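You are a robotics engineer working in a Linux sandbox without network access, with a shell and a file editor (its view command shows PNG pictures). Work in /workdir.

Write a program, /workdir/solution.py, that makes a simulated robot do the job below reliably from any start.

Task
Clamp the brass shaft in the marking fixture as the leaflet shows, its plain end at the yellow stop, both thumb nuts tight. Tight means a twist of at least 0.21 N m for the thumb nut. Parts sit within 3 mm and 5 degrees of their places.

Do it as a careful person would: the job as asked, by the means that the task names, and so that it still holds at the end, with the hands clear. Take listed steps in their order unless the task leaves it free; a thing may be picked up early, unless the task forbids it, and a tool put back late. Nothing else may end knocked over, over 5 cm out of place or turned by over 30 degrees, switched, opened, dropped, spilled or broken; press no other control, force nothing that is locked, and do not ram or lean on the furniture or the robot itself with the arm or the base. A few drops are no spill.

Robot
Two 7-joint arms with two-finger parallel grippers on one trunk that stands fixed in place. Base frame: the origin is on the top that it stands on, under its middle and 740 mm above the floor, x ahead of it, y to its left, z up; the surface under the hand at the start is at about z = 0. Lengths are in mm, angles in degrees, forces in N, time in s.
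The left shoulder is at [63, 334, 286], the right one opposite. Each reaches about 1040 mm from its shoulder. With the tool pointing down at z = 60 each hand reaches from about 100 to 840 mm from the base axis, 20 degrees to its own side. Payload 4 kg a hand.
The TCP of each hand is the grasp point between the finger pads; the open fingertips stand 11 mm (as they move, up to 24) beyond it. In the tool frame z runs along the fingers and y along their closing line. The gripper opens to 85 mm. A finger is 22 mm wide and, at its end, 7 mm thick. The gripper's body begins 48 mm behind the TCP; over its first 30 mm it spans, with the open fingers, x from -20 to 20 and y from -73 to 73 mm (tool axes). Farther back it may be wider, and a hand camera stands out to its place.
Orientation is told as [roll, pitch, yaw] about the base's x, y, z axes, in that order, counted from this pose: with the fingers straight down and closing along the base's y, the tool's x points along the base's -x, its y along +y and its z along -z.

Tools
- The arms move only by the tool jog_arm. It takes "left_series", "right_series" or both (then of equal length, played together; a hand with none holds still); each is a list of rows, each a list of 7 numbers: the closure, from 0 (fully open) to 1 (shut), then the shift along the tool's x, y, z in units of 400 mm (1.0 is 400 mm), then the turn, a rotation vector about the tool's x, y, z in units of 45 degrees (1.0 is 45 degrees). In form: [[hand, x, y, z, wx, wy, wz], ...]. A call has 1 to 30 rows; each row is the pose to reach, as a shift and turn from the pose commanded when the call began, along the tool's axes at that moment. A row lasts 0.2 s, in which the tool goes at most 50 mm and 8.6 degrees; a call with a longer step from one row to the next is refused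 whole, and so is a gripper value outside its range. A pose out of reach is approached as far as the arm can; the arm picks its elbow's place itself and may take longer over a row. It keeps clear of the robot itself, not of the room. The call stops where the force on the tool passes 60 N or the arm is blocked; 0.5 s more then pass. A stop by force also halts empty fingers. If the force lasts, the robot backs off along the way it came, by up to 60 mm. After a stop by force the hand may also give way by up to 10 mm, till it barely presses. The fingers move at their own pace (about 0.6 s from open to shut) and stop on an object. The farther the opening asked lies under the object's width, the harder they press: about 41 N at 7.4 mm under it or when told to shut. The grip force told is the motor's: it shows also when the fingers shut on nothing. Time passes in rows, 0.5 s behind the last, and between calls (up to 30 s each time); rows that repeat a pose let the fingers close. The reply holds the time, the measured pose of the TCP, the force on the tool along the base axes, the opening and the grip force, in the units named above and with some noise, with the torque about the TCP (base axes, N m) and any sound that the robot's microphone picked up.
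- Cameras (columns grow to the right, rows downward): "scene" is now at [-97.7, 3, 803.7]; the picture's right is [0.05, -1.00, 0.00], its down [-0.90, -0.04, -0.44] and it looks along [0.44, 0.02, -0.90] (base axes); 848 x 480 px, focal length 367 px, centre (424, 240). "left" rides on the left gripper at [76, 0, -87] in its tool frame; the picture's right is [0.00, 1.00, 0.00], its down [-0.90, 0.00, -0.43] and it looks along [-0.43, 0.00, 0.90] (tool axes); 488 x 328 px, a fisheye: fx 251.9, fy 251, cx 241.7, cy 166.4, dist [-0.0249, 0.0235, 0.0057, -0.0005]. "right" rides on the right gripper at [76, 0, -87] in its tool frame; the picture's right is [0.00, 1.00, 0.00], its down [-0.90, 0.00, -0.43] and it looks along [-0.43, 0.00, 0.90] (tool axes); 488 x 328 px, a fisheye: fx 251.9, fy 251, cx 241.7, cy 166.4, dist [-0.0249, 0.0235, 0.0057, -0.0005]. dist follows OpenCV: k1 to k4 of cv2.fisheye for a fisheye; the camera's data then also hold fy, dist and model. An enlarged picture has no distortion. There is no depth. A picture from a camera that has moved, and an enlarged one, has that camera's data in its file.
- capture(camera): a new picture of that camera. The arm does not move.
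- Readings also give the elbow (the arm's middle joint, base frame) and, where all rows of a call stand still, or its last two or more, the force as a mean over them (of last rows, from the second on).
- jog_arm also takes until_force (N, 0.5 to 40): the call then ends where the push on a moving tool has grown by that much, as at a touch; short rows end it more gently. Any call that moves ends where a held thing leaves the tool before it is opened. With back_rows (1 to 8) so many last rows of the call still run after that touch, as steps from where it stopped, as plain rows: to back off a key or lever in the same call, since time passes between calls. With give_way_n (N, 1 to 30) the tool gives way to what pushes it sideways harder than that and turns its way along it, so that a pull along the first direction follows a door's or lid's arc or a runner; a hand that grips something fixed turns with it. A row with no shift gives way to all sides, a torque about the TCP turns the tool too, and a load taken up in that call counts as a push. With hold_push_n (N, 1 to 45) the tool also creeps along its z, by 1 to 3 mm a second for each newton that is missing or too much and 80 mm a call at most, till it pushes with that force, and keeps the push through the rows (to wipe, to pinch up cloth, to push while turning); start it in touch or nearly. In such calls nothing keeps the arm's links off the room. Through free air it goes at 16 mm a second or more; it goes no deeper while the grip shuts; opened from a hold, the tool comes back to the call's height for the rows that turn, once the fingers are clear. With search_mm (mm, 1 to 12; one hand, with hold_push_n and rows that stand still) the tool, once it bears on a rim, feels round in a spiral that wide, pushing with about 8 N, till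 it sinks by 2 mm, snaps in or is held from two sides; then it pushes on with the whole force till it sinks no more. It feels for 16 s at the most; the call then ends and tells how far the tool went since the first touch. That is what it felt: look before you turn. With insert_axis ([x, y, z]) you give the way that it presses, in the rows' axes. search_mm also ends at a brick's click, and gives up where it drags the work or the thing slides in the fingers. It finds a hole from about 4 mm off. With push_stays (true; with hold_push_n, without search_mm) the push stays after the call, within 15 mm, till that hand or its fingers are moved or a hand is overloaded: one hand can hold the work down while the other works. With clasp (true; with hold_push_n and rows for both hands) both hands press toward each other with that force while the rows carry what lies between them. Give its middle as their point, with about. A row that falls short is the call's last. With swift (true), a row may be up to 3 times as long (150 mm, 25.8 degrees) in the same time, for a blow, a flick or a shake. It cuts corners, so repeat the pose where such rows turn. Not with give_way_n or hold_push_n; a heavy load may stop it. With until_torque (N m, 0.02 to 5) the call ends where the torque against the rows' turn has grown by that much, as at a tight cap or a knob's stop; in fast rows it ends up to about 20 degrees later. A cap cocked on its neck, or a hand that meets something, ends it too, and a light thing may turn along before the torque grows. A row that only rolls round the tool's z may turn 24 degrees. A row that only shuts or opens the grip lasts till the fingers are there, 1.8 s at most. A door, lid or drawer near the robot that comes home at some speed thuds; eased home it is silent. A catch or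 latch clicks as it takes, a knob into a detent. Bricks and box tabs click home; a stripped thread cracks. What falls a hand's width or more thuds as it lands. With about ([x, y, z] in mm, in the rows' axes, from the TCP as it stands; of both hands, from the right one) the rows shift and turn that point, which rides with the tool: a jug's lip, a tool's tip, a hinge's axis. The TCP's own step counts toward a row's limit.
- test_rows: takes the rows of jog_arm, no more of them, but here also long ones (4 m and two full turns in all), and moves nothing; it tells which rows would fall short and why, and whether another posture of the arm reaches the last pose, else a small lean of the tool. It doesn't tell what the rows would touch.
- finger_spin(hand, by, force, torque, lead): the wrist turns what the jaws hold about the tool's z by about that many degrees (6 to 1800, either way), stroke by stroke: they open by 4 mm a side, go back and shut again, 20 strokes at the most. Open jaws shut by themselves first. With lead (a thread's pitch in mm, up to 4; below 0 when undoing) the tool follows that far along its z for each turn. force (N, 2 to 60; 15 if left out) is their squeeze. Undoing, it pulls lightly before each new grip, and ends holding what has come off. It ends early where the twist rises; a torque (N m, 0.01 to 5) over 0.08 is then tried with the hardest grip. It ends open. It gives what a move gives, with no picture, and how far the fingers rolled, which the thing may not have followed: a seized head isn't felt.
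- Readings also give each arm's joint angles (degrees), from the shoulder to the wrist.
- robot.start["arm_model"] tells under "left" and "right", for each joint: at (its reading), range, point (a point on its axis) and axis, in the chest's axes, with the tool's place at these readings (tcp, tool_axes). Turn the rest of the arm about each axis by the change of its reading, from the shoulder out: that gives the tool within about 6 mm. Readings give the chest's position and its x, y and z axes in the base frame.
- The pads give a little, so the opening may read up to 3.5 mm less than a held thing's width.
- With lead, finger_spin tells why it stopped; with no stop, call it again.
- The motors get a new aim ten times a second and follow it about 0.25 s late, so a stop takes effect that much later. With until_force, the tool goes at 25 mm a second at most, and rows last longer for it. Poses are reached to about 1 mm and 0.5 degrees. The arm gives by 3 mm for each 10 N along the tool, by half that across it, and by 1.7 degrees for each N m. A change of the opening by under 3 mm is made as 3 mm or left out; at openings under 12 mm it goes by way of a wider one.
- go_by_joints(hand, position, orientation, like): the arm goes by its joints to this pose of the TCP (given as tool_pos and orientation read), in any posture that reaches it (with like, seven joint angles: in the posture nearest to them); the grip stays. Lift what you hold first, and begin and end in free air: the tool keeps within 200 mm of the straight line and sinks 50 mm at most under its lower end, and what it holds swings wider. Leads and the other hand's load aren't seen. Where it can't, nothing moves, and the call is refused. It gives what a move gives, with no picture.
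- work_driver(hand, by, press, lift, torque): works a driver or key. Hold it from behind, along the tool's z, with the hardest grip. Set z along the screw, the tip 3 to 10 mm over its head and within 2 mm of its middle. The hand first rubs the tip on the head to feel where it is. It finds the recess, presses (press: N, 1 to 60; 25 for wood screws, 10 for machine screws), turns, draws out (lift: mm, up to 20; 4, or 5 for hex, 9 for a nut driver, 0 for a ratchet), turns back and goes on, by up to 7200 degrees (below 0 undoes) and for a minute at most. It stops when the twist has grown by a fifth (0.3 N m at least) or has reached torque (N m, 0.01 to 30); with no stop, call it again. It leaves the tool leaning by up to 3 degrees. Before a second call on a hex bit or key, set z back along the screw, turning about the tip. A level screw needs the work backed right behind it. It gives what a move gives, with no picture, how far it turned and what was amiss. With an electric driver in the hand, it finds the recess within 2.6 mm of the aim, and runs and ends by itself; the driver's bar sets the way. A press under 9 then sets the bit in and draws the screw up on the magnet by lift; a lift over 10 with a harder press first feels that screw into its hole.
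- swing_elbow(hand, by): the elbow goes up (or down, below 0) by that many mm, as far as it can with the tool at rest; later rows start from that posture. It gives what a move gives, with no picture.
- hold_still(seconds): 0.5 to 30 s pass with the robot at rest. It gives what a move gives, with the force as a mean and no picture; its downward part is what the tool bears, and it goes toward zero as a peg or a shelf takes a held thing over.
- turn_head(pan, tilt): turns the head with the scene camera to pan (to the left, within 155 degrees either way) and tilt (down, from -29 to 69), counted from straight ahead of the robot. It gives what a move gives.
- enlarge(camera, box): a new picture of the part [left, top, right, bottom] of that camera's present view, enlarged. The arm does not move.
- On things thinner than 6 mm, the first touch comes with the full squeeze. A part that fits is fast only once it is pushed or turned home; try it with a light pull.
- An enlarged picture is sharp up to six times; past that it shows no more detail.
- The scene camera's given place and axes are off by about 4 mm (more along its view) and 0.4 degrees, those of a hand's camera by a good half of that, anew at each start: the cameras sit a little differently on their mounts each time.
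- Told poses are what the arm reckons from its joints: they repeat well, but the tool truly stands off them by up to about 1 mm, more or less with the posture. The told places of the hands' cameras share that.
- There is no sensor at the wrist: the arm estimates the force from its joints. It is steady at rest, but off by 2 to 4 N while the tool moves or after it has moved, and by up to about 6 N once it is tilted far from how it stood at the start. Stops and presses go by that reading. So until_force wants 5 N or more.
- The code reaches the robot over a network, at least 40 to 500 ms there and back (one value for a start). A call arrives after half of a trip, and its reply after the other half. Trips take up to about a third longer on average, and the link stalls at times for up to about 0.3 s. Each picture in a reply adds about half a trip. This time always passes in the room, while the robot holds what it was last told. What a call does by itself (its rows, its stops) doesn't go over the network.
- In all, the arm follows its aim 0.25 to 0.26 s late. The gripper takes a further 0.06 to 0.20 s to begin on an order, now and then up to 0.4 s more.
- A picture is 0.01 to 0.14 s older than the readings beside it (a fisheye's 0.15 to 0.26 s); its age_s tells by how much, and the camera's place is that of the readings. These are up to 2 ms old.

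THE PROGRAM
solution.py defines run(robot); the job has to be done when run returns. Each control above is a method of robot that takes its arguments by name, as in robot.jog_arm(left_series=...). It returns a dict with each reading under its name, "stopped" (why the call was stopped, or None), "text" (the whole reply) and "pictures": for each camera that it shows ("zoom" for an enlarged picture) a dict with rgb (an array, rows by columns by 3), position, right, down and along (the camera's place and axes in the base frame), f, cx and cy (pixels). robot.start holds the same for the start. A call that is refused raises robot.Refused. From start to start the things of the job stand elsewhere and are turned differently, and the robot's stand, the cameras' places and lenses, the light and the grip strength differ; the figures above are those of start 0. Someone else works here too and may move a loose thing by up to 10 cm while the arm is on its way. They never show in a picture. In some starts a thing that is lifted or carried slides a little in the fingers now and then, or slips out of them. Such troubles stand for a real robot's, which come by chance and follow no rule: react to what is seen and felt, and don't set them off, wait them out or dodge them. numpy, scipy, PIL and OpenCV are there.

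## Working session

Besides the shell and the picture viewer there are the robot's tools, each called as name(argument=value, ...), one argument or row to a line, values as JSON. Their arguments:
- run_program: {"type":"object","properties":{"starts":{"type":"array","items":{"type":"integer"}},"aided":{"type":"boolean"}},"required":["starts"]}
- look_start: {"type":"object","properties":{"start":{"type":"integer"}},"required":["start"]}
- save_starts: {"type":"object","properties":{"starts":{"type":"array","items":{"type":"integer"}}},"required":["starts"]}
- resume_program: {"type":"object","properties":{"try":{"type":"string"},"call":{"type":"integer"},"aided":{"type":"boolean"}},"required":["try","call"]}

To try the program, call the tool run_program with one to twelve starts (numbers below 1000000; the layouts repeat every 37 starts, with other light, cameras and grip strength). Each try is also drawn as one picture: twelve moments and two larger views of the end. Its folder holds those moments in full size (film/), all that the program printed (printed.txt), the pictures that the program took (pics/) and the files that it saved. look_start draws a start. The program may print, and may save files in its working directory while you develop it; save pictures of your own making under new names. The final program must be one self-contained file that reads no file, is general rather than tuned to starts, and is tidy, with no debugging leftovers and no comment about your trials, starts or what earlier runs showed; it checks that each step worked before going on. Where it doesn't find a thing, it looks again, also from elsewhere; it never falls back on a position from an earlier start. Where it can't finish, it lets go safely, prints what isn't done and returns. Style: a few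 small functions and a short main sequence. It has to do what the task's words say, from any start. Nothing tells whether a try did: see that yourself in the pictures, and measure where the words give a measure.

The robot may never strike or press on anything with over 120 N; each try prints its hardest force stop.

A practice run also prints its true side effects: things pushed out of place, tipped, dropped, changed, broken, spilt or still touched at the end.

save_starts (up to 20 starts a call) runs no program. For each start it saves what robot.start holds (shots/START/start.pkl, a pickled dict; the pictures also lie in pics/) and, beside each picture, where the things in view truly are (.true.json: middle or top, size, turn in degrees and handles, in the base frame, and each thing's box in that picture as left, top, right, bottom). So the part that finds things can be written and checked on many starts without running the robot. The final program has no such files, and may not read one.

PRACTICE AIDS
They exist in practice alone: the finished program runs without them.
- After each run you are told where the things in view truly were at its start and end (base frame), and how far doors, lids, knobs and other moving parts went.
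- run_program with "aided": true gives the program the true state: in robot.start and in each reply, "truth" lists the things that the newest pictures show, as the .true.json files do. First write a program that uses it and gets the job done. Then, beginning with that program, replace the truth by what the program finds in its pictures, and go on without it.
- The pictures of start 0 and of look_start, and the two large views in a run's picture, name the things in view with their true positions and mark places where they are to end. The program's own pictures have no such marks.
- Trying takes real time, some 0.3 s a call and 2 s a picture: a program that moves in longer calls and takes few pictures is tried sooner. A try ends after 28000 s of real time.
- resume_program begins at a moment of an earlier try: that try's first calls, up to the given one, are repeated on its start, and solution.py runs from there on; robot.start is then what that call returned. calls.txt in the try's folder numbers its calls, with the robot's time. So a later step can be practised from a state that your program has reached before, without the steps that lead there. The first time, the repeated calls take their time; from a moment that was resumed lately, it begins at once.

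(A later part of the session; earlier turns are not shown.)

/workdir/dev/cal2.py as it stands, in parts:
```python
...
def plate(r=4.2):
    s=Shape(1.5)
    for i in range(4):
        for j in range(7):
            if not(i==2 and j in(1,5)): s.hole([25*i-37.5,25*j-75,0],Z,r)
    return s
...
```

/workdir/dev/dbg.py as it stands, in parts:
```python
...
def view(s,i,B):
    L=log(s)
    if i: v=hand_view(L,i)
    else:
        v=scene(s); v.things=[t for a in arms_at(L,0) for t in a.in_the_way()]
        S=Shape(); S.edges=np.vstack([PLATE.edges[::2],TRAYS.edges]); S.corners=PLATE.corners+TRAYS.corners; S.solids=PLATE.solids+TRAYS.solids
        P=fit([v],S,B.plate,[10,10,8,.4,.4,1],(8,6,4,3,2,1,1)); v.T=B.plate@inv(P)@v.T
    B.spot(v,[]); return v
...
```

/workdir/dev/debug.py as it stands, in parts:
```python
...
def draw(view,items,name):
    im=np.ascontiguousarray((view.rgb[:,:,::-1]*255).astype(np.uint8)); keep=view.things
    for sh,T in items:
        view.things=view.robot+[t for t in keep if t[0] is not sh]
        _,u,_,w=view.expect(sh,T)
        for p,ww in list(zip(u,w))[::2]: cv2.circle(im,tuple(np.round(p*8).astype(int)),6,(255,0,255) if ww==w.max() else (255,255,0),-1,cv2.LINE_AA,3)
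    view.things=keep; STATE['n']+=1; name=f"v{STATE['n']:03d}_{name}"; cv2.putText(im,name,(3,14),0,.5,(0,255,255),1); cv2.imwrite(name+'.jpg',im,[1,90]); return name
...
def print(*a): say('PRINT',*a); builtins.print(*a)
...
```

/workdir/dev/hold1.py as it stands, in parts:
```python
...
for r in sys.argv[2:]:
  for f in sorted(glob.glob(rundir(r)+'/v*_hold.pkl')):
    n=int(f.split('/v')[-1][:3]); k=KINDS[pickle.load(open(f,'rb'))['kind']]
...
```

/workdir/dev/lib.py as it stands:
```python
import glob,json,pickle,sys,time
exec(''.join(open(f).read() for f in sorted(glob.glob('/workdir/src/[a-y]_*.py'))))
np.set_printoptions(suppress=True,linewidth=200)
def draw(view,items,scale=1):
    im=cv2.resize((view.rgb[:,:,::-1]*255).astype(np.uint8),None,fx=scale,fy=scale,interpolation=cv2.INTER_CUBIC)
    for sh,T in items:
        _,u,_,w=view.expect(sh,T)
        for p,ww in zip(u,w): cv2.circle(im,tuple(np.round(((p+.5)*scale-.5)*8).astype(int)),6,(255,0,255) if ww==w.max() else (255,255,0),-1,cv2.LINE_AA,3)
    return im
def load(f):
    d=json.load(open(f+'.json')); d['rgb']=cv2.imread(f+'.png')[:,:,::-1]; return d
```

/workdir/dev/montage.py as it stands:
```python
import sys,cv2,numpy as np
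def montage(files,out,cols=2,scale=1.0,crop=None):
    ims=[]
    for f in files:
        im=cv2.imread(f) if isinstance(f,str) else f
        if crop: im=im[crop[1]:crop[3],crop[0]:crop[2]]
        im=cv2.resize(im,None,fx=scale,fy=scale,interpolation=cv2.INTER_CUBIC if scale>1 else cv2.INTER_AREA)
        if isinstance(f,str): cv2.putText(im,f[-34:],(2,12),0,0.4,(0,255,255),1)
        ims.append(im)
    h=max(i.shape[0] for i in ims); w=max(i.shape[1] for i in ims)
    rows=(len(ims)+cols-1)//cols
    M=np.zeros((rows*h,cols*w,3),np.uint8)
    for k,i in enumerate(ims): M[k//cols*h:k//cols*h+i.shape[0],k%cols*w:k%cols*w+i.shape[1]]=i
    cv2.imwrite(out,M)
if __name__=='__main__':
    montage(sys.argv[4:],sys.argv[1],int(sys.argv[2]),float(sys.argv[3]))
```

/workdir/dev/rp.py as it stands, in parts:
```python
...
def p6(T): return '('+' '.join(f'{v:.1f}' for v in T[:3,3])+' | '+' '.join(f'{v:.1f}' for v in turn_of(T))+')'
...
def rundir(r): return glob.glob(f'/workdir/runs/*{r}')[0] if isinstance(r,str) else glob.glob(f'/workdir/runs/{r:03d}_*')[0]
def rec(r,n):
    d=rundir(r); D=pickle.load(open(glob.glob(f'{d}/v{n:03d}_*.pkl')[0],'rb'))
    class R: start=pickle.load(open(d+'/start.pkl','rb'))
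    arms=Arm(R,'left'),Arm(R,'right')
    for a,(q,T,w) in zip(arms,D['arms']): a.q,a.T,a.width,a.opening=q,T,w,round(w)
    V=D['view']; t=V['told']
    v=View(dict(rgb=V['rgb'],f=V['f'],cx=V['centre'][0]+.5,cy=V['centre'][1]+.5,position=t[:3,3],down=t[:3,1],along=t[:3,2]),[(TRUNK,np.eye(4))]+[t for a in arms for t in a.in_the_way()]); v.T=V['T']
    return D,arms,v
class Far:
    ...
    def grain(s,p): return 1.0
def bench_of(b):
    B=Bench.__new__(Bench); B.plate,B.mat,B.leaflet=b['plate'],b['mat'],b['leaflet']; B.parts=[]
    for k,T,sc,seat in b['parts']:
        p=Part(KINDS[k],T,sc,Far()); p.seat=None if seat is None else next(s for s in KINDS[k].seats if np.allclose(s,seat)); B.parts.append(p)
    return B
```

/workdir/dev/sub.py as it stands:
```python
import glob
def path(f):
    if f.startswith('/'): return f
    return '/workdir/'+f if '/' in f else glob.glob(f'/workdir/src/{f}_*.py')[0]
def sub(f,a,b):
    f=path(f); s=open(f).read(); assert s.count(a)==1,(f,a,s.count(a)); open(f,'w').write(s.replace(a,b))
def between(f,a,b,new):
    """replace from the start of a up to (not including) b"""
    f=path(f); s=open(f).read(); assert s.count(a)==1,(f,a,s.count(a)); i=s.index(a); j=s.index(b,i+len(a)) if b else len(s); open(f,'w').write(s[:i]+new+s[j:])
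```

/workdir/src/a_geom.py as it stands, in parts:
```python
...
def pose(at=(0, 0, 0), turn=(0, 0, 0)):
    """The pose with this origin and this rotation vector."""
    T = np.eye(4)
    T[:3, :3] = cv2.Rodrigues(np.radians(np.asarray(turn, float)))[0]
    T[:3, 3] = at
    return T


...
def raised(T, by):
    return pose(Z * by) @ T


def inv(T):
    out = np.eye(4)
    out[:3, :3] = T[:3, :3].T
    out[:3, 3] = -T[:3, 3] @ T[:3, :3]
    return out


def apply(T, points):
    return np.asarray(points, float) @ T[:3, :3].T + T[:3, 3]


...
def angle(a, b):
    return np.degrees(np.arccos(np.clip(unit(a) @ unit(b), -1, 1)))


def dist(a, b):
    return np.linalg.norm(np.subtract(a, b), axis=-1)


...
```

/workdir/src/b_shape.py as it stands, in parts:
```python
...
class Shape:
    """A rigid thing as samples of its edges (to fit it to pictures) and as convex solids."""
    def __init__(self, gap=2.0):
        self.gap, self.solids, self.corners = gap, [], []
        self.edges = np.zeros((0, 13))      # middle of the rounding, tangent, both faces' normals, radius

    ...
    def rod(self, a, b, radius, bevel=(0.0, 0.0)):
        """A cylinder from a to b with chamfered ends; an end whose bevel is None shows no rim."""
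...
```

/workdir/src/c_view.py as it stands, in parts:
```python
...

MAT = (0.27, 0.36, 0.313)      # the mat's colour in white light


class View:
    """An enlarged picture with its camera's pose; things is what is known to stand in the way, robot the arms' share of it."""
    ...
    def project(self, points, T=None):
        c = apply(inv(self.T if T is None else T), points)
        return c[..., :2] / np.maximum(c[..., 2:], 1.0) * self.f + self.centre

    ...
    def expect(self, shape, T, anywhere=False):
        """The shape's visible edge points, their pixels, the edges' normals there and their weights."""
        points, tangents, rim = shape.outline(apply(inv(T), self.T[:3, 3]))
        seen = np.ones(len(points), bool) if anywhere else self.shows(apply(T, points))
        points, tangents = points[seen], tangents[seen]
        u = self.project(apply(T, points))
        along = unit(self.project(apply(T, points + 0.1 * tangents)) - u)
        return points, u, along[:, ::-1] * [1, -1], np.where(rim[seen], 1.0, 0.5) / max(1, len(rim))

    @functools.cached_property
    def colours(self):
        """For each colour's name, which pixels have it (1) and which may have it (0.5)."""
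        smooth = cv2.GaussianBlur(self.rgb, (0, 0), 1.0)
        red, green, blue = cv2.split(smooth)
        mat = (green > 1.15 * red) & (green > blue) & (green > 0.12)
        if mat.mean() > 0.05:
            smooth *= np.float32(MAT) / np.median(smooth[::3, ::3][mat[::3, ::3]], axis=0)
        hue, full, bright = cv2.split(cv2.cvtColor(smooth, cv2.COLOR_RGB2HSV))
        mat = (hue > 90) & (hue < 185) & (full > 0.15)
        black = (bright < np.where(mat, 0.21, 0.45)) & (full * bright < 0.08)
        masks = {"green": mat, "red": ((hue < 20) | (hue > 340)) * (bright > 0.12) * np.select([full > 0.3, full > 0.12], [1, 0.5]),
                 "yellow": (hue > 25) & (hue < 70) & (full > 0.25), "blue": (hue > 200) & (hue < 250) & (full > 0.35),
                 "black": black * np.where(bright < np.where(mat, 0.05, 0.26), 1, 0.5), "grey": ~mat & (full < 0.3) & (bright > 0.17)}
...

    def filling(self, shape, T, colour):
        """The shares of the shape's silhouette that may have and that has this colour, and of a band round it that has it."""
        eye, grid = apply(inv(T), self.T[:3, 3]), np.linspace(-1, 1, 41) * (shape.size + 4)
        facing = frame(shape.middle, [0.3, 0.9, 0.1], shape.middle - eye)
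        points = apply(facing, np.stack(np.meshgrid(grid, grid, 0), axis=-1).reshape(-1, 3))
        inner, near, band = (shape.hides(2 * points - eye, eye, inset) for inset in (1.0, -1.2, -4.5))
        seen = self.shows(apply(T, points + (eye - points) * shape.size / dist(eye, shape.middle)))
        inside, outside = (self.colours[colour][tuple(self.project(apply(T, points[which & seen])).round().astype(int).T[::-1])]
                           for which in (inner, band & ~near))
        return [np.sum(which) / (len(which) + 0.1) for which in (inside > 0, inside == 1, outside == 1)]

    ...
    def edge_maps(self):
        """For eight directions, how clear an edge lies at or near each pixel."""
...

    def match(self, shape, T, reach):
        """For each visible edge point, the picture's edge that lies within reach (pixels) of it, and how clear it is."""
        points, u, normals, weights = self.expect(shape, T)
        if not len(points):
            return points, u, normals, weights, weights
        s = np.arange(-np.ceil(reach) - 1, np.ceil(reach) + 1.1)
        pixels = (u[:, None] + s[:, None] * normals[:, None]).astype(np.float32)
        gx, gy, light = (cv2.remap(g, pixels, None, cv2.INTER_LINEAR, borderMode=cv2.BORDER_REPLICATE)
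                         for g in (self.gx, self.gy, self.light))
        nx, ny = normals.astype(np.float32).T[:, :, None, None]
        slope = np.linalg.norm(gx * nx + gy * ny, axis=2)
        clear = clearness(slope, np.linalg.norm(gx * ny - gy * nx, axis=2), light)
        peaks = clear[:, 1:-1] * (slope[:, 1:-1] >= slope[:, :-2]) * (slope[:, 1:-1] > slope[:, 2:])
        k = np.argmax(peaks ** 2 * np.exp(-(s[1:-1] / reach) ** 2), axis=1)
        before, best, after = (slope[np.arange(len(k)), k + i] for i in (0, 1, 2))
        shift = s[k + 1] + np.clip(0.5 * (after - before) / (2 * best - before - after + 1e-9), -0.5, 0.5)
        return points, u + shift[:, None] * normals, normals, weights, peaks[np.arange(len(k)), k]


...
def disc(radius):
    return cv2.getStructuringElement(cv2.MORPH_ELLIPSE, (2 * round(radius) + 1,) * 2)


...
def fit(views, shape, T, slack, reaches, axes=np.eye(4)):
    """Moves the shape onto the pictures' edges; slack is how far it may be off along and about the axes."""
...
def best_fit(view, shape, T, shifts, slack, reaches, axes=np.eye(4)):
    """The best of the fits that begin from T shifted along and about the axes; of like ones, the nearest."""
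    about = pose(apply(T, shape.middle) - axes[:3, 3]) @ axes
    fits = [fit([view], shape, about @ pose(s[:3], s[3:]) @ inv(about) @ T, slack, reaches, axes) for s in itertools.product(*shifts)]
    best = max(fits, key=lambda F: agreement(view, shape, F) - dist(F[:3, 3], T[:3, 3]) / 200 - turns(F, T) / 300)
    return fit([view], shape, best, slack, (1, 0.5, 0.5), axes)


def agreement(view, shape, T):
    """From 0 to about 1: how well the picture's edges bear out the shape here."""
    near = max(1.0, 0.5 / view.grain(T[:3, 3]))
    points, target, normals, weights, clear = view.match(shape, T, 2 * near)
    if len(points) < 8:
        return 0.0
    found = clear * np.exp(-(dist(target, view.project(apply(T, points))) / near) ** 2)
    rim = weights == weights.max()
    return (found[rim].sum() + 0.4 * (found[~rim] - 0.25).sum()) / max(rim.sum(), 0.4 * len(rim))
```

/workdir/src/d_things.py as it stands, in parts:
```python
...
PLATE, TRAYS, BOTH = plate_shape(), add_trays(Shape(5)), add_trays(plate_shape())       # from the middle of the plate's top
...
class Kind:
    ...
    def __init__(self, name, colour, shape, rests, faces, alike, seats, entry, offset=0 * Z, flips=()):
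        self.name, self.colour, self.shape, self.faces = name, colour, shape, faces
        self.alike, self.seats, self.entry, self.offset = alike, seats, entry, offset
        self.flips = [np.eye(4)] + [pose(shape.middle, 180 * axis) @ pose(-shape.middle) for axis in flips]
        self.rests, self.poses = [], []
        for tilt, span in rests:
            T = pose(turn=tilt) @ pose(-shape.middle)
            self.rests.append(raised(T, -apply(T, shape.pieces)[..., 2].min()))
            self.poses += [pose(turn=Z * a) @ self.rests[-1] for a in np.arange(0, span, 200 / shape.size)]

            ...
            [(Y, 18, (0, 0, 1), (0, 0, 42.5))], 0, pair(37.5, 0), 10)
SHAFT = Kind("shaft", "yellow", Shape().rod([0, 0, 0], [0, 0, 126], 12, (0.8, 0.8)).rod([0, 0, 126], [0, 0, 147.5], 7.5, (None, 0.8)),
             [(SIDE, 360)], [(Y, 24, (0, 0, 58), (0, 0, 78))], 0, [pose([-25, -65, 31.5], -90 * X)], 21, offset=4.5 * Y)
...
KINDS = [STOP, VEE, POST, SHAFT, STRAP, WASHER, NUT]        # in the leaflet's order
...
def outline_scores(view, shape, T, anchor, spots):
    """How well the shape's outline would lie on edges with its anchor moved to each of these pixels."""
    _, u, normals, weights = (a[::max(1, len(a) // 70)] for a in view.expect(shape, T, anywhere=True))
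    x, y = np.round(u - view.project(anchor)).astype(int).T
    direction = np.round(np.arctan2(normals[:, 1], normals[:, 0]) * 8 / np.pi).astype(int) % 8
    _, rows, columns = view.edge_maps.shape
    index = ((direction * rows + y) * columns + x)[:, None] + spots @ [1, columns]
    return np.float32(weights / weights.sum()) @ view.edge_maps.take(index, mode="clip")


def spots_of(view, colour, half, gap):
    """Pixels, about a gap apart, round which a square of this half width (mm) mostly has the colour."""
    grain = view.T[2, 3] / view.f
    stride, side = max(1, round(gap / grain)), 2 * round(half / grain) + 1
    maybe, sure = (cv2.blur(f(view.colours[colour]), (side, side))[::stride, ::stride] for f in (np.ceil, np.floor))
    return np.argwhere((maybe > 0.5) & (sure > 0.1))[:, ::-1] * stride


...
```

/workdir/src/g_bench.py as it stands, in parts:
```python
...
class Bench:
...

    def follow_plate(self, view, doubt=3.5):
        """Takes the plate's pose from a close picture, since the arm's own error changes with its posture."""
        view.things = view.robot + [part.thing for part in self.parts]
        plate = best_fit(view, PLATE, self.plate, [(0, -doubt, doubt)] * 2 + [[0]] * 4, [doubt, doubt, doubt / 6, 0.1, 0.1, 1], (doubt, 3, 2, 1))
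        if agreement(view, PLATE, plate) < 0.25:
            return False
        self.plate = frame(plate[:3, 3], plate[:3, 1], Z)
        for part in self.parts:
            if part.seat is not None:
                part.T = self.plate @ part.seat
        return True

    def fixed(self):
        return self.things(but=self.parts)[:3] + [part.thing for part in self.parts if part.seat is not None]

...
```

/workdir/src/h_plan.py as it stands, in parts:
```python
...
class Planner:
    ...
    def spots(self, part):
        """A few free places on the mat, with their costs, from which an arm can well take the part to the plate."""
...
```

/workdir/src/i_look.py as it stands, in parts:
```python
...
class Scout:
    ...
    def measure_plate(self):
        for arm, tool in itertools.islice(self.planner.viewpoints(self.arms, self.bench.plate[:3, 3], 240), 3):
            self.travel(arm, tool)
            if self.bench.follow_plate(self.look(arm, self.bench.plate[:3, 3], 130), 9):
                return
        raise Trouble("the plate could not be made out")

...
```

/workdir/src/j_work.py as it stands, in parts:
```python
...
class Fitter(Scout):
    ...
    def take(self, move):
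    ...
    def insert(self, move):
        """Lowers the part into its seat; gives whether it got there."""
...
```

View /tmp/m.png

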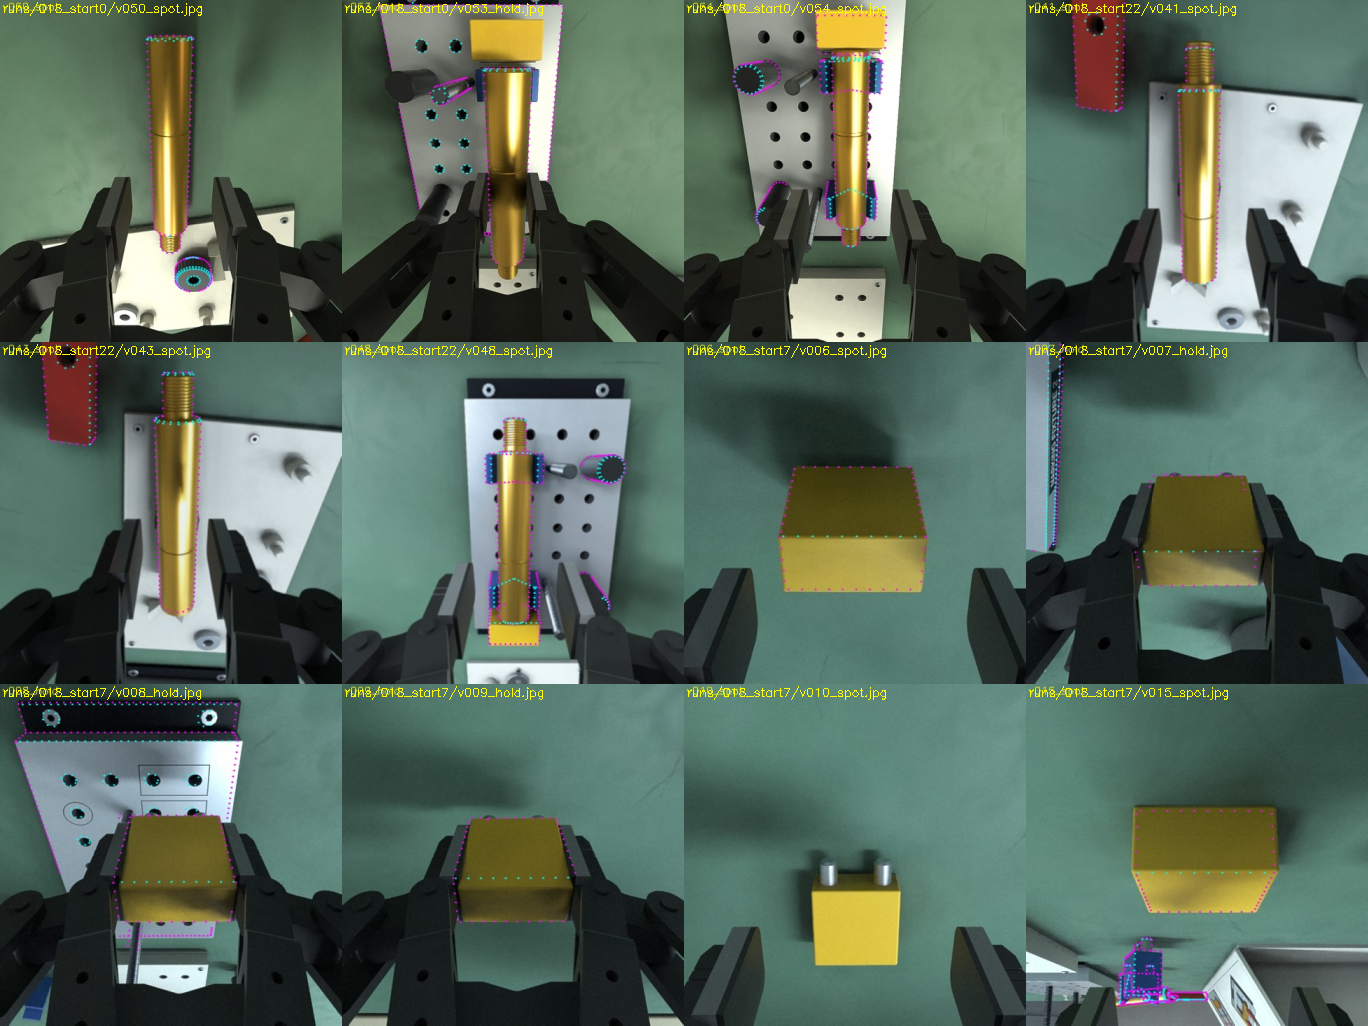

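```bash
cd /workdir && grep -h '\] plate' runs/017_*/log.txt; cat > /tmp/r5.py <<'E'
import sys; sys.path.insert(0,'/workdir/dev')
from rp import *
ims=[]
for r,n in (('018_start0',54),('018_start22',48)):
    D,arms,v=rec(r,n); B=bench_of(D['after']); T=B.plate@pose([0,-1,0])@SHAFT.seats[0]; v.things=v.robot
    T=fit([v],SHAFT.shape,T,[2,2,.5,.1,.1,2],(2,1,.5,.5)); print(p6(inv(B.plate)@T),agreement(v,SHAFT.shape,T))
    im=draw(v,[(SHAFT.shape,T)],4)
    for z in (0,50,137):
        u=(v.project(apply(T,[0,0,z]))*4).astype(int); h=int(4*20/v.grain(apply(T,[0,0,z]))); ims.append(cv2.resize(im[max(0,u[1]-h):u[1]+h,u[0]-h:u[0]+h],(400,400)))
montage(ims,'/tmp/m.png',3)
E
dev/py /tmp/r5.py
```

```text
[44s c23] plate (302.6 93.8 18.5 | 0.0 0.0 -0.0)
[38s c24] plate (255.8 46.8 20.1 | 0.1 -0.1 0.0)
[50s c25] plate (306.5 94.2 20.1 | 0.1 -0.1 0.2)
[46s c23] plate (304.0 -202.1 16.0 | 0.0 -0.0 0.0)
(-24.7 -66.2 31.5 | -90.0 -0.1 0.1) 0.6453994869837857
(-25.3 -65.8 31.3 | -90.0 0.2 -0.2) 0.4848415387458079
```

View /tmp/m.png

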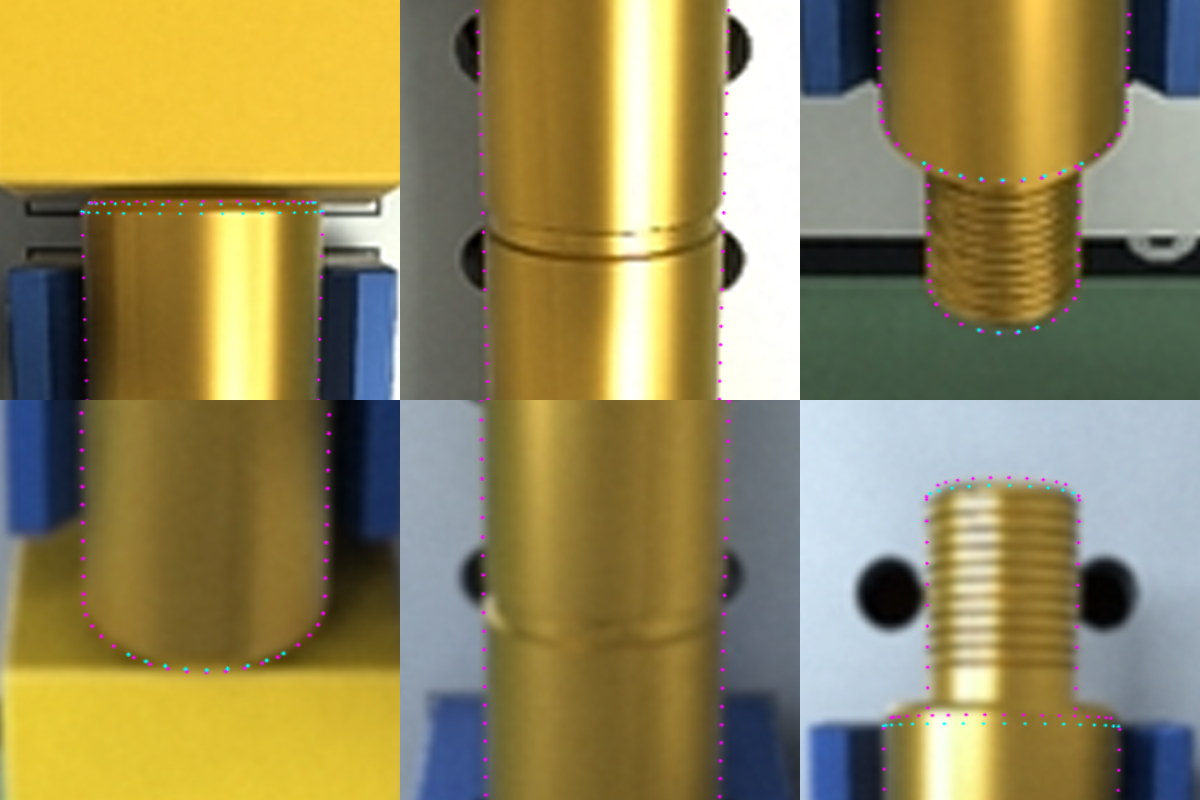

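```bash
cd /workdir && grep cal runs/018_start7/log.txt; ls runs/018_start7/pics | head -30 | tr '\n' ' '; cat > /tmp/r6.py <<'E'
import sys; sys.path.insert(0,'/workdir/dev')
from rp import *
V=[]
for r,n in (('018_start0',54),('018_start22',48),('017_start0',68)):
    D,arms,v=rec(r,n); B=bench_of(D['after']); T=B.plate@pose([0,-1,0])@SHAFT.seats[0]; v.things=v.robot; V.append((v,T,B))
for R,L1,L2,b,r2 in ((12,126,147.5,.8,7.5),(11.8,126,147.5,.8,7.5),(11.8,127,147,1,7.3),(11.7,127,147,1,7.3),(11.6,127,147,1,7.3),(11.7,127.5,147,1.2,7.3),(11.7,127,146.5,1,7.3)):
    sh=Shape().rod([0,0,0],[0,0,L1],R,(b,b)).rod([0,0,L1],[0,0,L2],r2,(None,b)); o=[]
    for v,T,B in V:
        T1=fit([v],sh,T,[2,2,.5,.1,.1,2],(2,1,.5,.5)); T2=fit([v],sh,T1,[5,5,5,4,4,10],(2,1,1,.5,.5))
        o.append(f"{agreement(v,sh,T1):.2f} y{(inv(B.plate)@T1)[1,3]:.1f} free {agreement(v,sh,T2):.2f} dz{(apply(T2,sh.middle)-apply(T1,sh.middle))[2]:.1f} t{90-angle(T2[:3,2],Z):.1f}")
    print(R,L1,L2,b,r2,' | '.join(o))
E
dev/py /tmp/r6.py
```

```text
[11s c6] cal right mount (0.3 1.0 -1.5 | -0.0 0.0 0.1)
[27s c12] cal left mount (-1.0 -0.9 2.0 | -0.0 -0.0 0.0)
[360s c166] Traceback (most recent call last):
000_left.json 000_left.png 000_right.json 000_right.png 000_scene.json 000_scene.png 006_zoom.json 006_zoom.png 014_zoom.json 014_zoom.png 017_scene.json 017_scene.png 018_zoom.json 018_zoom.png 019_zoom.json 019_zoom.png 020_zoom.json 020_zoom.png 021_zoom.json 021_zoom.png 022_zoom.json 022_zoom.png 023_zoom.json 023_zoom.png 027_zoom.json 027_zoom.png 031_scene.json 031_scene.png 032_zoom.json 032_zoom.png 12 126 147.5 0.8 7.5 0.65 y-66.2 free 0.66 dz0.1 t0.5 | 0.48 y-65.8 free 0.56 dz-2.1 t-1.5 | 0.68 y-65.0 free 0.70 dz-0.8 t1.0
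11.8 126 147.5 0.8 7.5 0.63 y-66.2 free 0.67 dz1.1 t-0.1 | 0.57 y-65.8 free 0.59 dz-1.1 t-1.2 | 0.68 y-65.1 free 0.70 dz1.1 t0.0
11.8 127 147 1 7.3 0.69 y-66.3 free 0.70 dz0.5 t-0.2 | 0.62 y-65.6 free 0.62 dz0.1 t0.1 | 0.69 y-65.0 free 0.77 dz0.8 t0.3
11.7 127 147 1 7.3 0.66 y-66.3 free 0.69 dz1.0 t-0.7 | 0.64 y-65.6 free 0.64 dz0.5 t0.1 | 0.66 y-65.0 free 0.75 dz1.3 t-0.1
11.6 127 147 1 7.3 0.61 y-66.2 free 0.65 dz1.8 t-1.4 | 0.60 y-65.5 free 0.62 dz0.9 t0.2 | 0.60 y-65.0 free 0.73 dz1.8 t-0.6
11.7 127.5 147 1.2 7.3 0.66 y-66.3 free 0.67 dz0.7 t-0.5 | 0.62 y-65.7 free 0.63 dz1.1 t0.8 | 0.67 y-65.0 free 0.77 dz0.8 t0.2
11.7 127 146.5 1 7.3 0.65 y-66.2 free 0.68 dz0.8 t-0.3 | 0.61 y-65.5 free 0.62 dz1.3 t0.8 | 0.65 y-65.0 free 0.77 dz1.2 t0.2
```

```bash
cd /workdir && cat > /tmp/r7.py <<'E'
import sys; sys.path.insert(0,'/workdir/dev')
from rp import *
v=View(load('/workdir/runs/018_start7/pics/027_zoom'),[]); print(p6(v.T), json.load(open('/workdir/runs/018_start7/pics/027_zoom.json')).get('camera'))
for m in ([0.3,1,-1.5],[-1,-.9,2]):
    v.T=v.told@pose(m)
    for z in (15,18,21):
        P=best_fit(v,PLATE,pose([305,-205,z]),[(0,-3,3)]*2+[[0]]*4,[3,3,2,.1,.1,1],(3,3,2,1)); print(p6(P),round(agreement(v,PLATE,P),2))
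    P=fit([v],PLATE,P,[3,3,3,3,3,3],(1,1,.5,.5)); print('free',p6(P),round(agreement(v,PLATE,P),2))
cv2.imwrite('/tmp/m.png',draw(v,[(PLATE,P)],2))
E
dev/py /tmp/r7.py
```

```text
(399.0 -158.3 232.1 | 135.7 -78.3 -18.0) None
(304.1 -207.0 16.0 | -0.0 -0.0 0.1) 0.51
(306.6 -204.7 19.5 | 0.0 -0.0 0.1) 0.55
(306.6 -204.7 19.5 | 0.0 -0.0 0.1) 0.55
free (306.6 -204.7 19.7 | 0.2 -0.4 0.0) 0.6
(306.1 -203.5 15.6 | 0.0 -0.0 0.1) 0.55
(306.1 -203.5 15.6 | 0.0 -0.0 0.1) 0.55
(304.9 -203.8 21.3 | -0.0 0.0 0.1) 0.42
free (304.9 -203.8 21.1 | 0.0 0.4 0.1) 0.43
```

View /tmp/m.png

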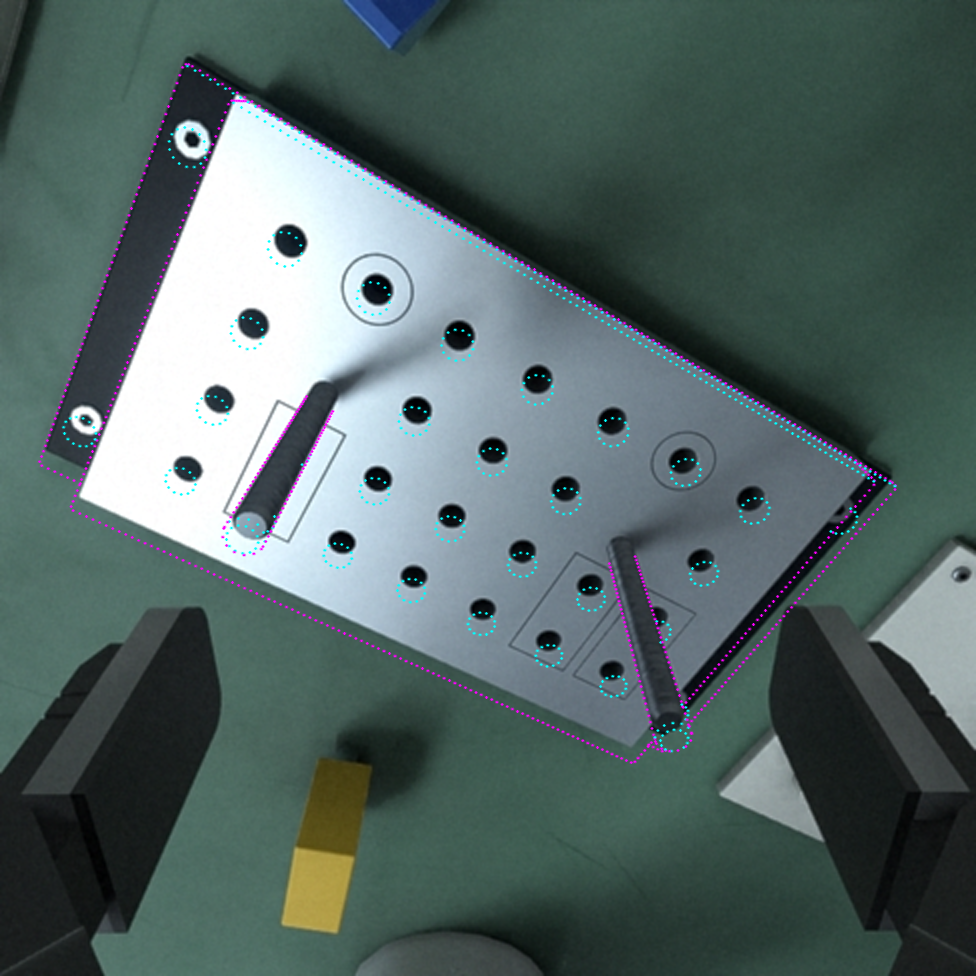

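```bash
cd /workdir && dev/py - <<'E'
from sub import *
sub('d','''Shape().rod([0, 0, 0], [0, 0, 126], 12, (0.8, 0.8)).rod([0, 0, 126], [0, 0, 147.5], 7.5, (None, 0.8))''','''Shape().rod([0, 0, 0], [0, 0, 127], 11.85, (1, 1)).rod([0, 0, 127], [0, 0, 147], 7.3, (None, 1))''')
sub('c','''    def match(self, shape, T, reach):''','''    def edges_at(self, pixels, normals):
        """How clear an edge with each of these normals lies at or near its pixel."""
        _, rows, columns = self.edge_maps.shape
        direction = np.round(np.arctan2(normals[:, 1], normals[:, 0]) * 8 / np.pi).astype(int) % 8
        return self.edge_maps.take(direction * rows * columns + np.round(pixels).astype(int) @ [1, columns], mode="clip")

    def match(self, shape, T, reach):''')
between('d','''    x, y = np.round(u - view.project(anchor))''','''def spots_of''','''    return view.edges_at(u - view.project(anchor) + spots[:, None], normals) @ np.float32(weights / weights.sum())


''')
sub('c','''def agreement(view''','''def slid(view, shape, T, doubt):
    """The pose, shifted level by up to the doubt to where the outline lies best on edges."""
    points, _, normals, weights = view.expect(shape, T)
    shifts = np.array(list(itertools.product(*[np.linspace(-doubt, doubt, 25)] * 2, [0])))
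    return pose(shifts[np.argmax(view.edges_at(view.project(apply(T, points) + shifts[:, None]), normals) @ weights)]) @ T


def agreement(view''')
between('g','''        plate = best_fit(view, PLATE''','''        self.plate = frame''','''        plate = fit([view], PLATE, slid(view, PLATE, self.plate, doubt), [2, 2, doubt / 6, 0.1, 0.1, 1], (2, 2, 1, 1, 0.5, 0.5))
        if agreement(view, PLATE, plate) < 0.6:
            return False
''')
sub('g','doubt=3.5','doubt=6')
sub('i','130), 9)','130), 14)')
E
cat > /tmp/r7.py <<'E'
import sys; sys.path.insert(0,'/workdir/dev')
from rp import *
v=View(load('/workdir/runs/018_start7/pics/027_zoom'),[])
for m in ([0.3,1,-1.5],[-1,-.9,2]):
    v.T=v.told@pose(m)
    for z in (16,18,20):
        t0=time.time(); P=fit([v],PLATE,slid(v,PLATE,pose([300,-210,z]),14),[2,2,2.3,.1,.1,1],(2,2,1,1,.5,.5)); print(p6(P),round(agreement(v,PLATE,P),2),round(time.time()-t0,2))
for r in ('017_start0','018_start0','018_start7','018_start15','018_start22'):
    out={'left':[],'right':[]}
    for f in sorted(glob.glob(rundir(r)+'/v*_hold.pkl')):
        n=int(f.split('/v')[-1][:3]); D,arms,v=rec(r,n); a=arms[D['side']=='right']; B=bench_of(D['before'])
        if dist(D['T'][:2,3],B.plate[:2,3])>100: continue
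        k=KINDS[D['kind']]; TP=pose([round((B.plate[0,3]-5)/50)*50+5,round((B.plate[1,3]-45)/50)*50+45,18])
        v.things=v.robot+[(k.shape,D['T'])]+[p.thing for p in B.parts if p.seat is not None]
        P=fit([v],PLATE,slid(v,PLATE,raised(TP,1.3),6),[2,2,1,.1,.1,1],(2,2,1,1,.5,.5))
        out[D['side']].append(f"{k.name.split()[-1][:3]}"+str((P-TP)[:3,3].round(1)).replace('  ',' ').replace('[ ','[')+f"{agreement(v,PLATE,P):.1f}")
    for s in out: print(r,s,' '.join(out[s][::2]))
E
dev/py /tmp/r7.py
```

```text
(304.6 -205.0 17.1 | -0.0 -0.0 0.1) 0.42 0.17
(306.3 -204.8 19.2 | 0.0 -0.0 0.0) 0.54 0.1
(306.2 -204.8 19.3 | 0.0 -0.0 -0.0) 0.52 0.09
(306.1 -203.5 15.5 | 0.0 -0.0 0.0) 0.55 0.08
(306.2 -203.5 15.7 | 0.0 -0.0 0.1) 0.54 0.08
(306.2 -203.4 15.9 | 0.0 -0.0 0.0) 0.53 0.08
017_start0 left blo[-0.3 0.3 1.3]0.9 blo[-2.3 -0.7 1.1]0.8 pos[0.2 -0.8 1.3]0.9 pos[0.1 -0.5 1.3]0.9 pos[-0.1 -0.6 1.4]0.9 pos[0.2 -0.6 1.3]0.9 pos[0.2 -0.5 1.3]0.9 pos[0. -0.6 1.3]0.9 pos[0.2 -0.4 1.2]0.9 pos[0.1 -0.6 1.3]0.8 pos[-0. -0.6 1.2]0.8 sha[-2.4 -0.8 1.2]0.9 str[-1.4 -1.2 1.4]0.6 str[-0.9 -0.8 1.5]0.9 str[-0.7 -1.1 1.4]1.0 str[-0.7 -0.9 1.4]0.9
017_start0 right sto[1.2 -1.5 1.2]0.9 sto[1.2 -1.5 1. ]0.9 blo[-0.1 -1.1 1.2]0.7 str[-1.5 -1.5 1.3]0.5 str[1.3 -0.2 1.5]0.7
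018_start0 left pos[0.2 0. 1.4]1.0 pos[0.2 -0.7 1.3]0.9 pos[-2.1 0.8 1. ]0.8 sha[-2.6 -0.8 1.1]0.9
018_start0 right sto[0.9 -1.5 1.1]0.9 blo[1.2 -0.7 1.3]1.1 blo[-0.2 -1.  0.9]1.1
018_start7 left sto[-2.4 -1.5 1.2]0.8
018_start7 right 
018_start15 left sto[1.6 1.2 1.7]0.7 blo[0.4 0.6 1.5]1.1
018_start15 right blo[-1.8 0.8 1.1]0.9 pos[-2.3 0.7 1.2]0.9 pos[-2.  0.9 1.1]1.0
018_start22 left sto[0.7 -1.3 1.9]0.8 blo[1.2 0.1 1.4]0.9 pos[1.1 0.1 1.5]0.9 pos[1.1 0.3 1.3]0.7
018_start22 right blo[0.4 2.5 0.5]0.9 sha[1. 1.8 1.2]0.6 sha[0.8 1.3 1. ]0.7
```

```bash
cd /workdir && cat > /tmp/r7.py <<'E'
import sys; sys.path.insert(0,'/workdir/dev')
from rp import *
v=View(load('/workdir/runs/018_start7/pics/027_zoom'),[]); ims=[]
v.T=v.told@pose([-1,-.9,2])
P=fit([v],PLATE,slid(v,PLATE,pose([300,-210,18]),14),[2,2,2.3,.1,.1,1],(2,2,1,1,.5,.5)); ims.append(draw(v,[(PLATE,P)],2))
for i in range(4):
    P=fit([v],PLATE,P,[5,5,5,5,5,5],(3,2,2,1,1,.5,.5)); print(p6(P),round(agreement(v,PLATE,P),2))
ims.append(draw(v,[(PLATE,P)],2)); montage(ims,'/tmp/m.png',2,0.75,crop=(0,40,930,800))
E
dev/py /tmp/r7.py; sed -n 22,30p runs/018_start7/calls.txt; cat runs/018_start7/pics/027_zoom.json
```

```text
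(306.1 -203.5 15.7 | 0.2 -0.4 0.0) 0.6
(306.1 -203.5 15.7 | 0.2 -0.4 0.0) 0.6
(306.1 -203.5 15.7 | 0.2 -0.4 0.0) 0.6
(306.1 -203.5 15.7 | 0.2 -0.4 0.0) 0.6
22 45.8 s hold_still
23 46.5 s enlarge
24 51.6 s jog_arm
25 52.8 s jog_arm
26 53.2 s capture
27 54.0 s enlarge
28 54.7 s enlarge
29 55.4 s enlarge
30 56.1 s enlarge
{"position": [399.0, -158.3, 232.1], "right": [0.5004, -0.8658, -0.0006], "down": [-0.779, -0.4505, 0.4363], "along": [-0.3779, -0.218, -0.8999], "f": 399.8, "cx": 246.6, "cy": 243.6, "age_s": 0.165}
```

View /tmp/m.png

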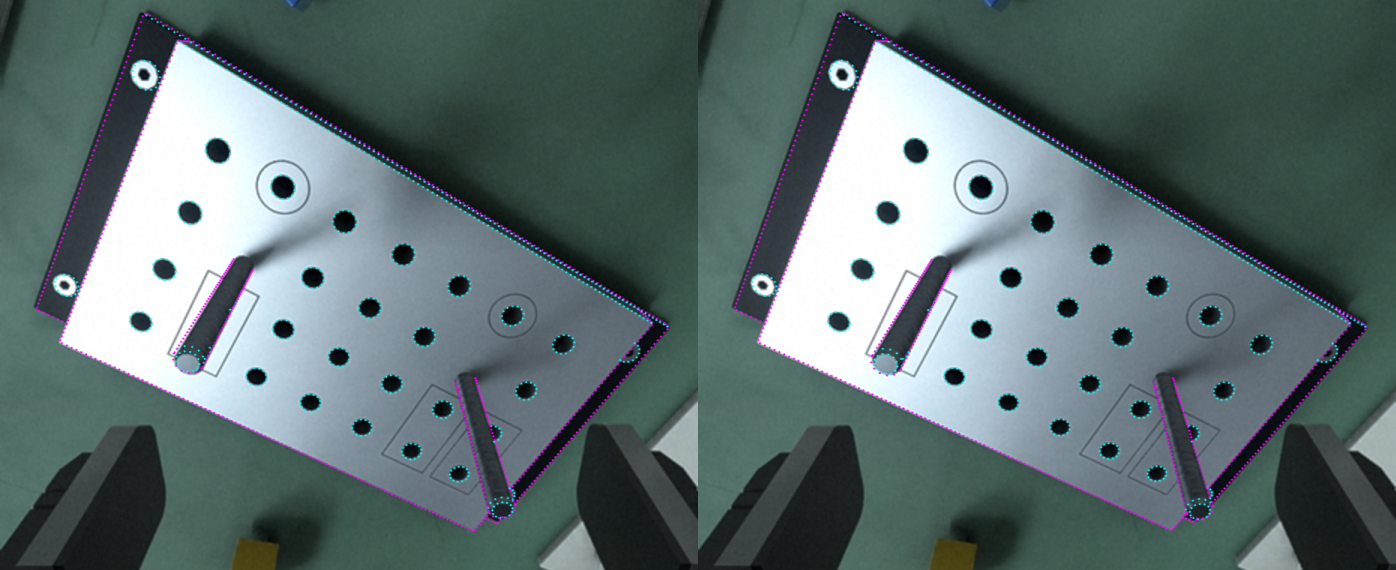

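```bash
cd /workdir && dev/py - <<'E'
from sub import *
sub('g','[2, 2, doubt / 6, 0.1, 0.1, 1]','[2, 2, 1, 0.1, 0.1, 1]')
sub('g','plate) < 0.6:','plate) < 0.42:')
sub('b','self.gap, self.solids, self.corners = gap, [], []','self.gap, self.solids, self.corners, self.paint = gap, [], [], None')
sub('d','''        self.rests, self.poses = [], []
''','''        self.rests, self.poses, shape.paint = [], [], colour if colour in PAINTS else None
''')
sub('c','''MAT = (0.27, 0.36, 0.313)      # the mat's colour in white light
''','''MAT = (0.27, 0.36, 0.313)      # the mat's colour in white light
PAINTS = ("red", "yellow", "blue")
''')
sub('c','''    def filling(self''','''    @functools.cached_property
    def painted(self):
        """For each paint, which pixels lie on or right beside it."""
        return {name: cv2.dilate(np.ceil(self.colours[name]), disc(2)) for name in PAINTS}

    def filling(self''')
sub('c','''        peaks = clear[:, 1:-1]''','''        if shape.paint:     # all but its pins
            clear *= np.maximum(cv2.remap(self.painted[shape.paint], pixels, None, cv2.INTER_NEAREST), np.where(points[:, 2:] < -0.2, 1, 0.25))
        peaks = clear[:, 1:-1]''')
E
cat > dev/hold2.py <<'E'
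from rp import *
def old(v,k,T0,A): return best_fit(v,k.shape,T0,[(0,-3,3),[0],(0,-3,3,7),[0],(0,-9,9),[0]],[2,0.6,3,0.4,5,0.6],(2.5,2,1,0.5),A)
def kept(v,k,T0,A): return fit([v],k.shape,T0,[1.5,.8,.4,.2,.2,.4],(2.5,2,1,1,.5,.5),A)
for r in sys.argv[1:]:
  last=-9
  for f in sorted(glob.glob(rundir(r)+'/v*_hold.pkl')):
    n=int(f.split('/v')[-1][:3]); D,arms,v=rec(r,n); k=KINDS[D['kind']]; a=arms[D['side']=='right']; B=bench_of(D['before'])
    if n!=last+1: G=D['grasp']; cnt=0; print(f"\n{r[-2:]}/{n} {k.name[-5:]} w{D['width']}",end=': ')
    last=n; cnt+=1
    if cnt>3: continue
    v.things=v.robot+B.fixed(); T0=a.T@inv(G)
    K,S=kept(v,k,T0,a.T),old(v,k,T0,a.T); ak,as_=agreement(v,k.shape,K),agreement(v,k.shape,S)
    T=S if as_>ak+0.06 else K; G=inv(T)@a.T
    t=min([t for t in D['truth'] if k.name.split()[-1] in t['name']],key=lambda t:dist(t['centre'],T[:3,3]))
    e=lambda T:f"z{apply(T,k.shape.middle)[2]-t['centre'][2]-1.3:+.0f} t{abs(angle(T[:3,2],Z)-90*(k is SHAFT)):.0f}"
    print(f"[{t['tilt']}] K {e(K)} {ak:.2f} S {e(S)} {as_:.2f}{'*' if T is S else ''}",end=' | ')
E
dev/py dev/hold2.py 018_start7 018_start22 018_start0 017_start22 017_start7 | sed 's/ 0\./ ./g'
```

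```text
t7/7  stop w40: [0] K z-3 t0 .37 S z-0 t0 .56* | [1] K z-0 t0 .53 S z-1 t4 .57 | [5] K z-0 t6 .68 S z-0 t6 .73 | 
t7/16  stop w40: [90] K z-2 t90 .37 S z-4 t82 .85* | [8] K z-3 t0 .77 S z+0 t1 .83* | 
22/6  stop w40: [0] K z+0 t0 .84 S z+0 t1 .91* | [1] K z+0 t0 .78 S z+1 t3 .79 | [1] K z+0 t0 .64 S z+0 t0 .81* | 
22/12 block w40: [0] K z+0 t0 .60 S z-2 t1 .76* | [1] K z-2 t0 .83 S z-2 t0 .81 | [1] K z-2 t0 .75 S z-2 t0 .76 | 
22/18 block w20: [0] K z-0 t0 .82 S z+1 t0 .89* | [0] K z+0 t0 .89 S z-0 t0 .93 | [0] K z-0 t0 .88 S z-0 t0 .87 | 
22/30  post w18: [0] K z+0 t0 .66 S z+0 t0 .69 | [0] K z+1 t0 .79 S z+0 t0 .82 | [0] K z+0 t0 .78 S z+0 t0 .81 | 
22/36  post w18: [0] K z+0 t0 .83 S z+0 t0 .90* | [0] K z+0 t0 .84 S z+0 t0 .86 | [0] K z+0 t0 .87 S z-0 t0 .89 | 
22/44 shaft w24: [5] K z-1 t4 .66 S z+0 t5 .79* | [1] K z+0 t1 .63 S z-0 t0 .72* | [1] K z+0 t1 .72 S z+0 t1 .72 | 
t0/6  stop w40: [0] K z-2 t0 .83 S z-2 t1 .89* | [1] K z-2 t0 .95 S z-2 t1 .98 | [1] K z-1 t0 .90 S z-1 t0 .93 | 
t0/12 block w40: [0] K z-1 t0 .61 S z-1 t0 .62 | 
t0/18 block w40: [0] K z-1 t0 .77 S z-1 t1 .81 | [1] K z-0 t1 .81 S z-0 t0 .84 | [1] K z+0 t1 .74 S z+0 t0 .78 | 
t0/24 block w40: [90] K z-0 t90 .67 S z-1 t89 .75* | [91] K z-1 t90 .71 S z-2 t90 .72 | 
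t0/33 block w40: [90] K z+0 t90 .41 S z-2 t91 .70* | [1] K z-0 t0 .65 S z-0 t1 .65 | [1] K z-1 t1 .76 S z-1 t1 .77 | 
t0/39  post w18: [1] K z-1 t0 .61 S z-1 t0 .71* | [0] K z+0 t0 .89 S z+0 t0 .90 | [0] K z-0 t0 .86 S z-1 t0 .87 | 
t0/45  post w18: [0] K z-1 t0 .68 S z-2 t1 .70 | [5] K z-0 t5 .84 S z-1 t5 .85 | [0] K z+0 t1 .80 S z-0 t0 .80 | 
t0/51 shaft w24: [1] K z-0 t0 .71 S z+1 t1 .74 | [0] K z+1 t1 .69 S z+1 t1 .76* | [2] K z+1 t2 .80 S z+1 t2 .82 | 
22/6  stop w40: [1] K z-0 t0 .67 S z-0 t1 .91* | [1] K z-0 t0 .73 S z+1 t3 .74 | [2] K z-0 t3 .77 S z+1 t0 .80 | 
22/12 block w40: [0] K z-1 t0 .74 S z-1 t1 .76 | [1] K z-1 t1 .83 S z-1 t0 .84 | [1] K z-1 t1 .78 S z-0 t0 .80 | 
22/18 block w20: [1] K z+1 t0 .86 S z+1 t0 .88 | [0] K z-0 t0 .87 S z-0 t0 .92 | [0] K z+0 t0 .88 S z+0 t0 .89 | 
22/25  post w18: [0] K z+0 t0 1.05 S z+0 t0 1.07 | [0] K z+0 t0 .98 S z+0 t0 .99 | [0] K z+1 t0 .97 S z+1 t0 1.00 | 
22/36  post w18: [1] K z+1 t0 .64 S z+0 t1 .72* | [1] K z-0 t0 .75 S z-0 t0 .75 | [0] K z-0 t0 .81 S z-1 t1 .83 | 
22/41  post w18: [0] K z-0 t0 .86 S z-0 t0 .87 | [0] K z-0 t0 .84 S z-0 t0 .85 | 
22/45  post w18: [0] K z-1 t0 .58 S z-0 t1 .85* | [0] K z-0 t0 .87 S z+0 t0 .85 | 
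22/50 shaft w24: [5] K z-1 t7 .63 S z+1 t4 .84* | [2] K z+1 t1 .67 S z+1 t0 .69 | [2] K z+1 t1 .64 S z+2 t1 .70 | 
22/63 shaft w24: [8] K z-1 t0 .66 S z+0 t0 .69 | [8] K z-0 t0 .71 S z+0 t0 .79* | [8] K z+1 t0 .75 S z+1 t0 .76 | 
t7/6  stop w40: [0] K z-0 t0 .66 S z-0 t1 .52 | [0] K z-0 t0 .54 S z-0 t1 .73* | [2] K z-1 t3 .54 S z-1 t1 .46 | 
t7/12 block w40: [0] K z-0 t0 .67 S z-0 t1 .63 | [0] K z+0 t1 .63 S z+0 t0 .64 | [0] K z+1 t0 .62 S z+0 t0 .61 | 
t7/18 block w20: [1] K z-0 t0 .81 S z+0 t1 .88* | [0] K z+0 t0 .84 S z-0 t0 .85 | [0] K z+1 t0 .80 S z+0 t0 .81 | 
t7/29  post w18: [0] K z+0 t0 .86 S z+0 t0 .92* | [0] K z-0 t0 .81 S z-0 t0 .82 | [1] K z+0 t0 .77 S z-0 t0 .76 | 
t7/34  post w18: [0] K z-1 t0 .52 S z-0 t1 .66* | [0] K z-0 t1 .65 S z-0 t1 .65 | 
t7/38  post w18: [0] K z-1 t0 .27 S z+0 t1 .66* | [1] K z-0 t0 .67 S z+0 t0 .68 | 
t7/42  post w18: [0] K z-0 t0 .50 S z+0 t1 .75* | [0] K z+0 t0 .62 S z+0 t1 .63 | 
t7/46  post w18: [1] K z-2 t0 .32 S z-0 t1 .71* | [1] K z-0 t0 .71 S z-0 t0 .73 | 
t7/50  post w18: [0] K z-1 t0 .51 S z+0 t1 .67* | [1] K z-0 t0 .64 S z-0 t0 .64 | 
t7/54  post w18: [1] K z-1 t0 .36 S z-0 t1 .59* | [1] K z-1 t0 .63 S z-0 t0 .63 | 
```

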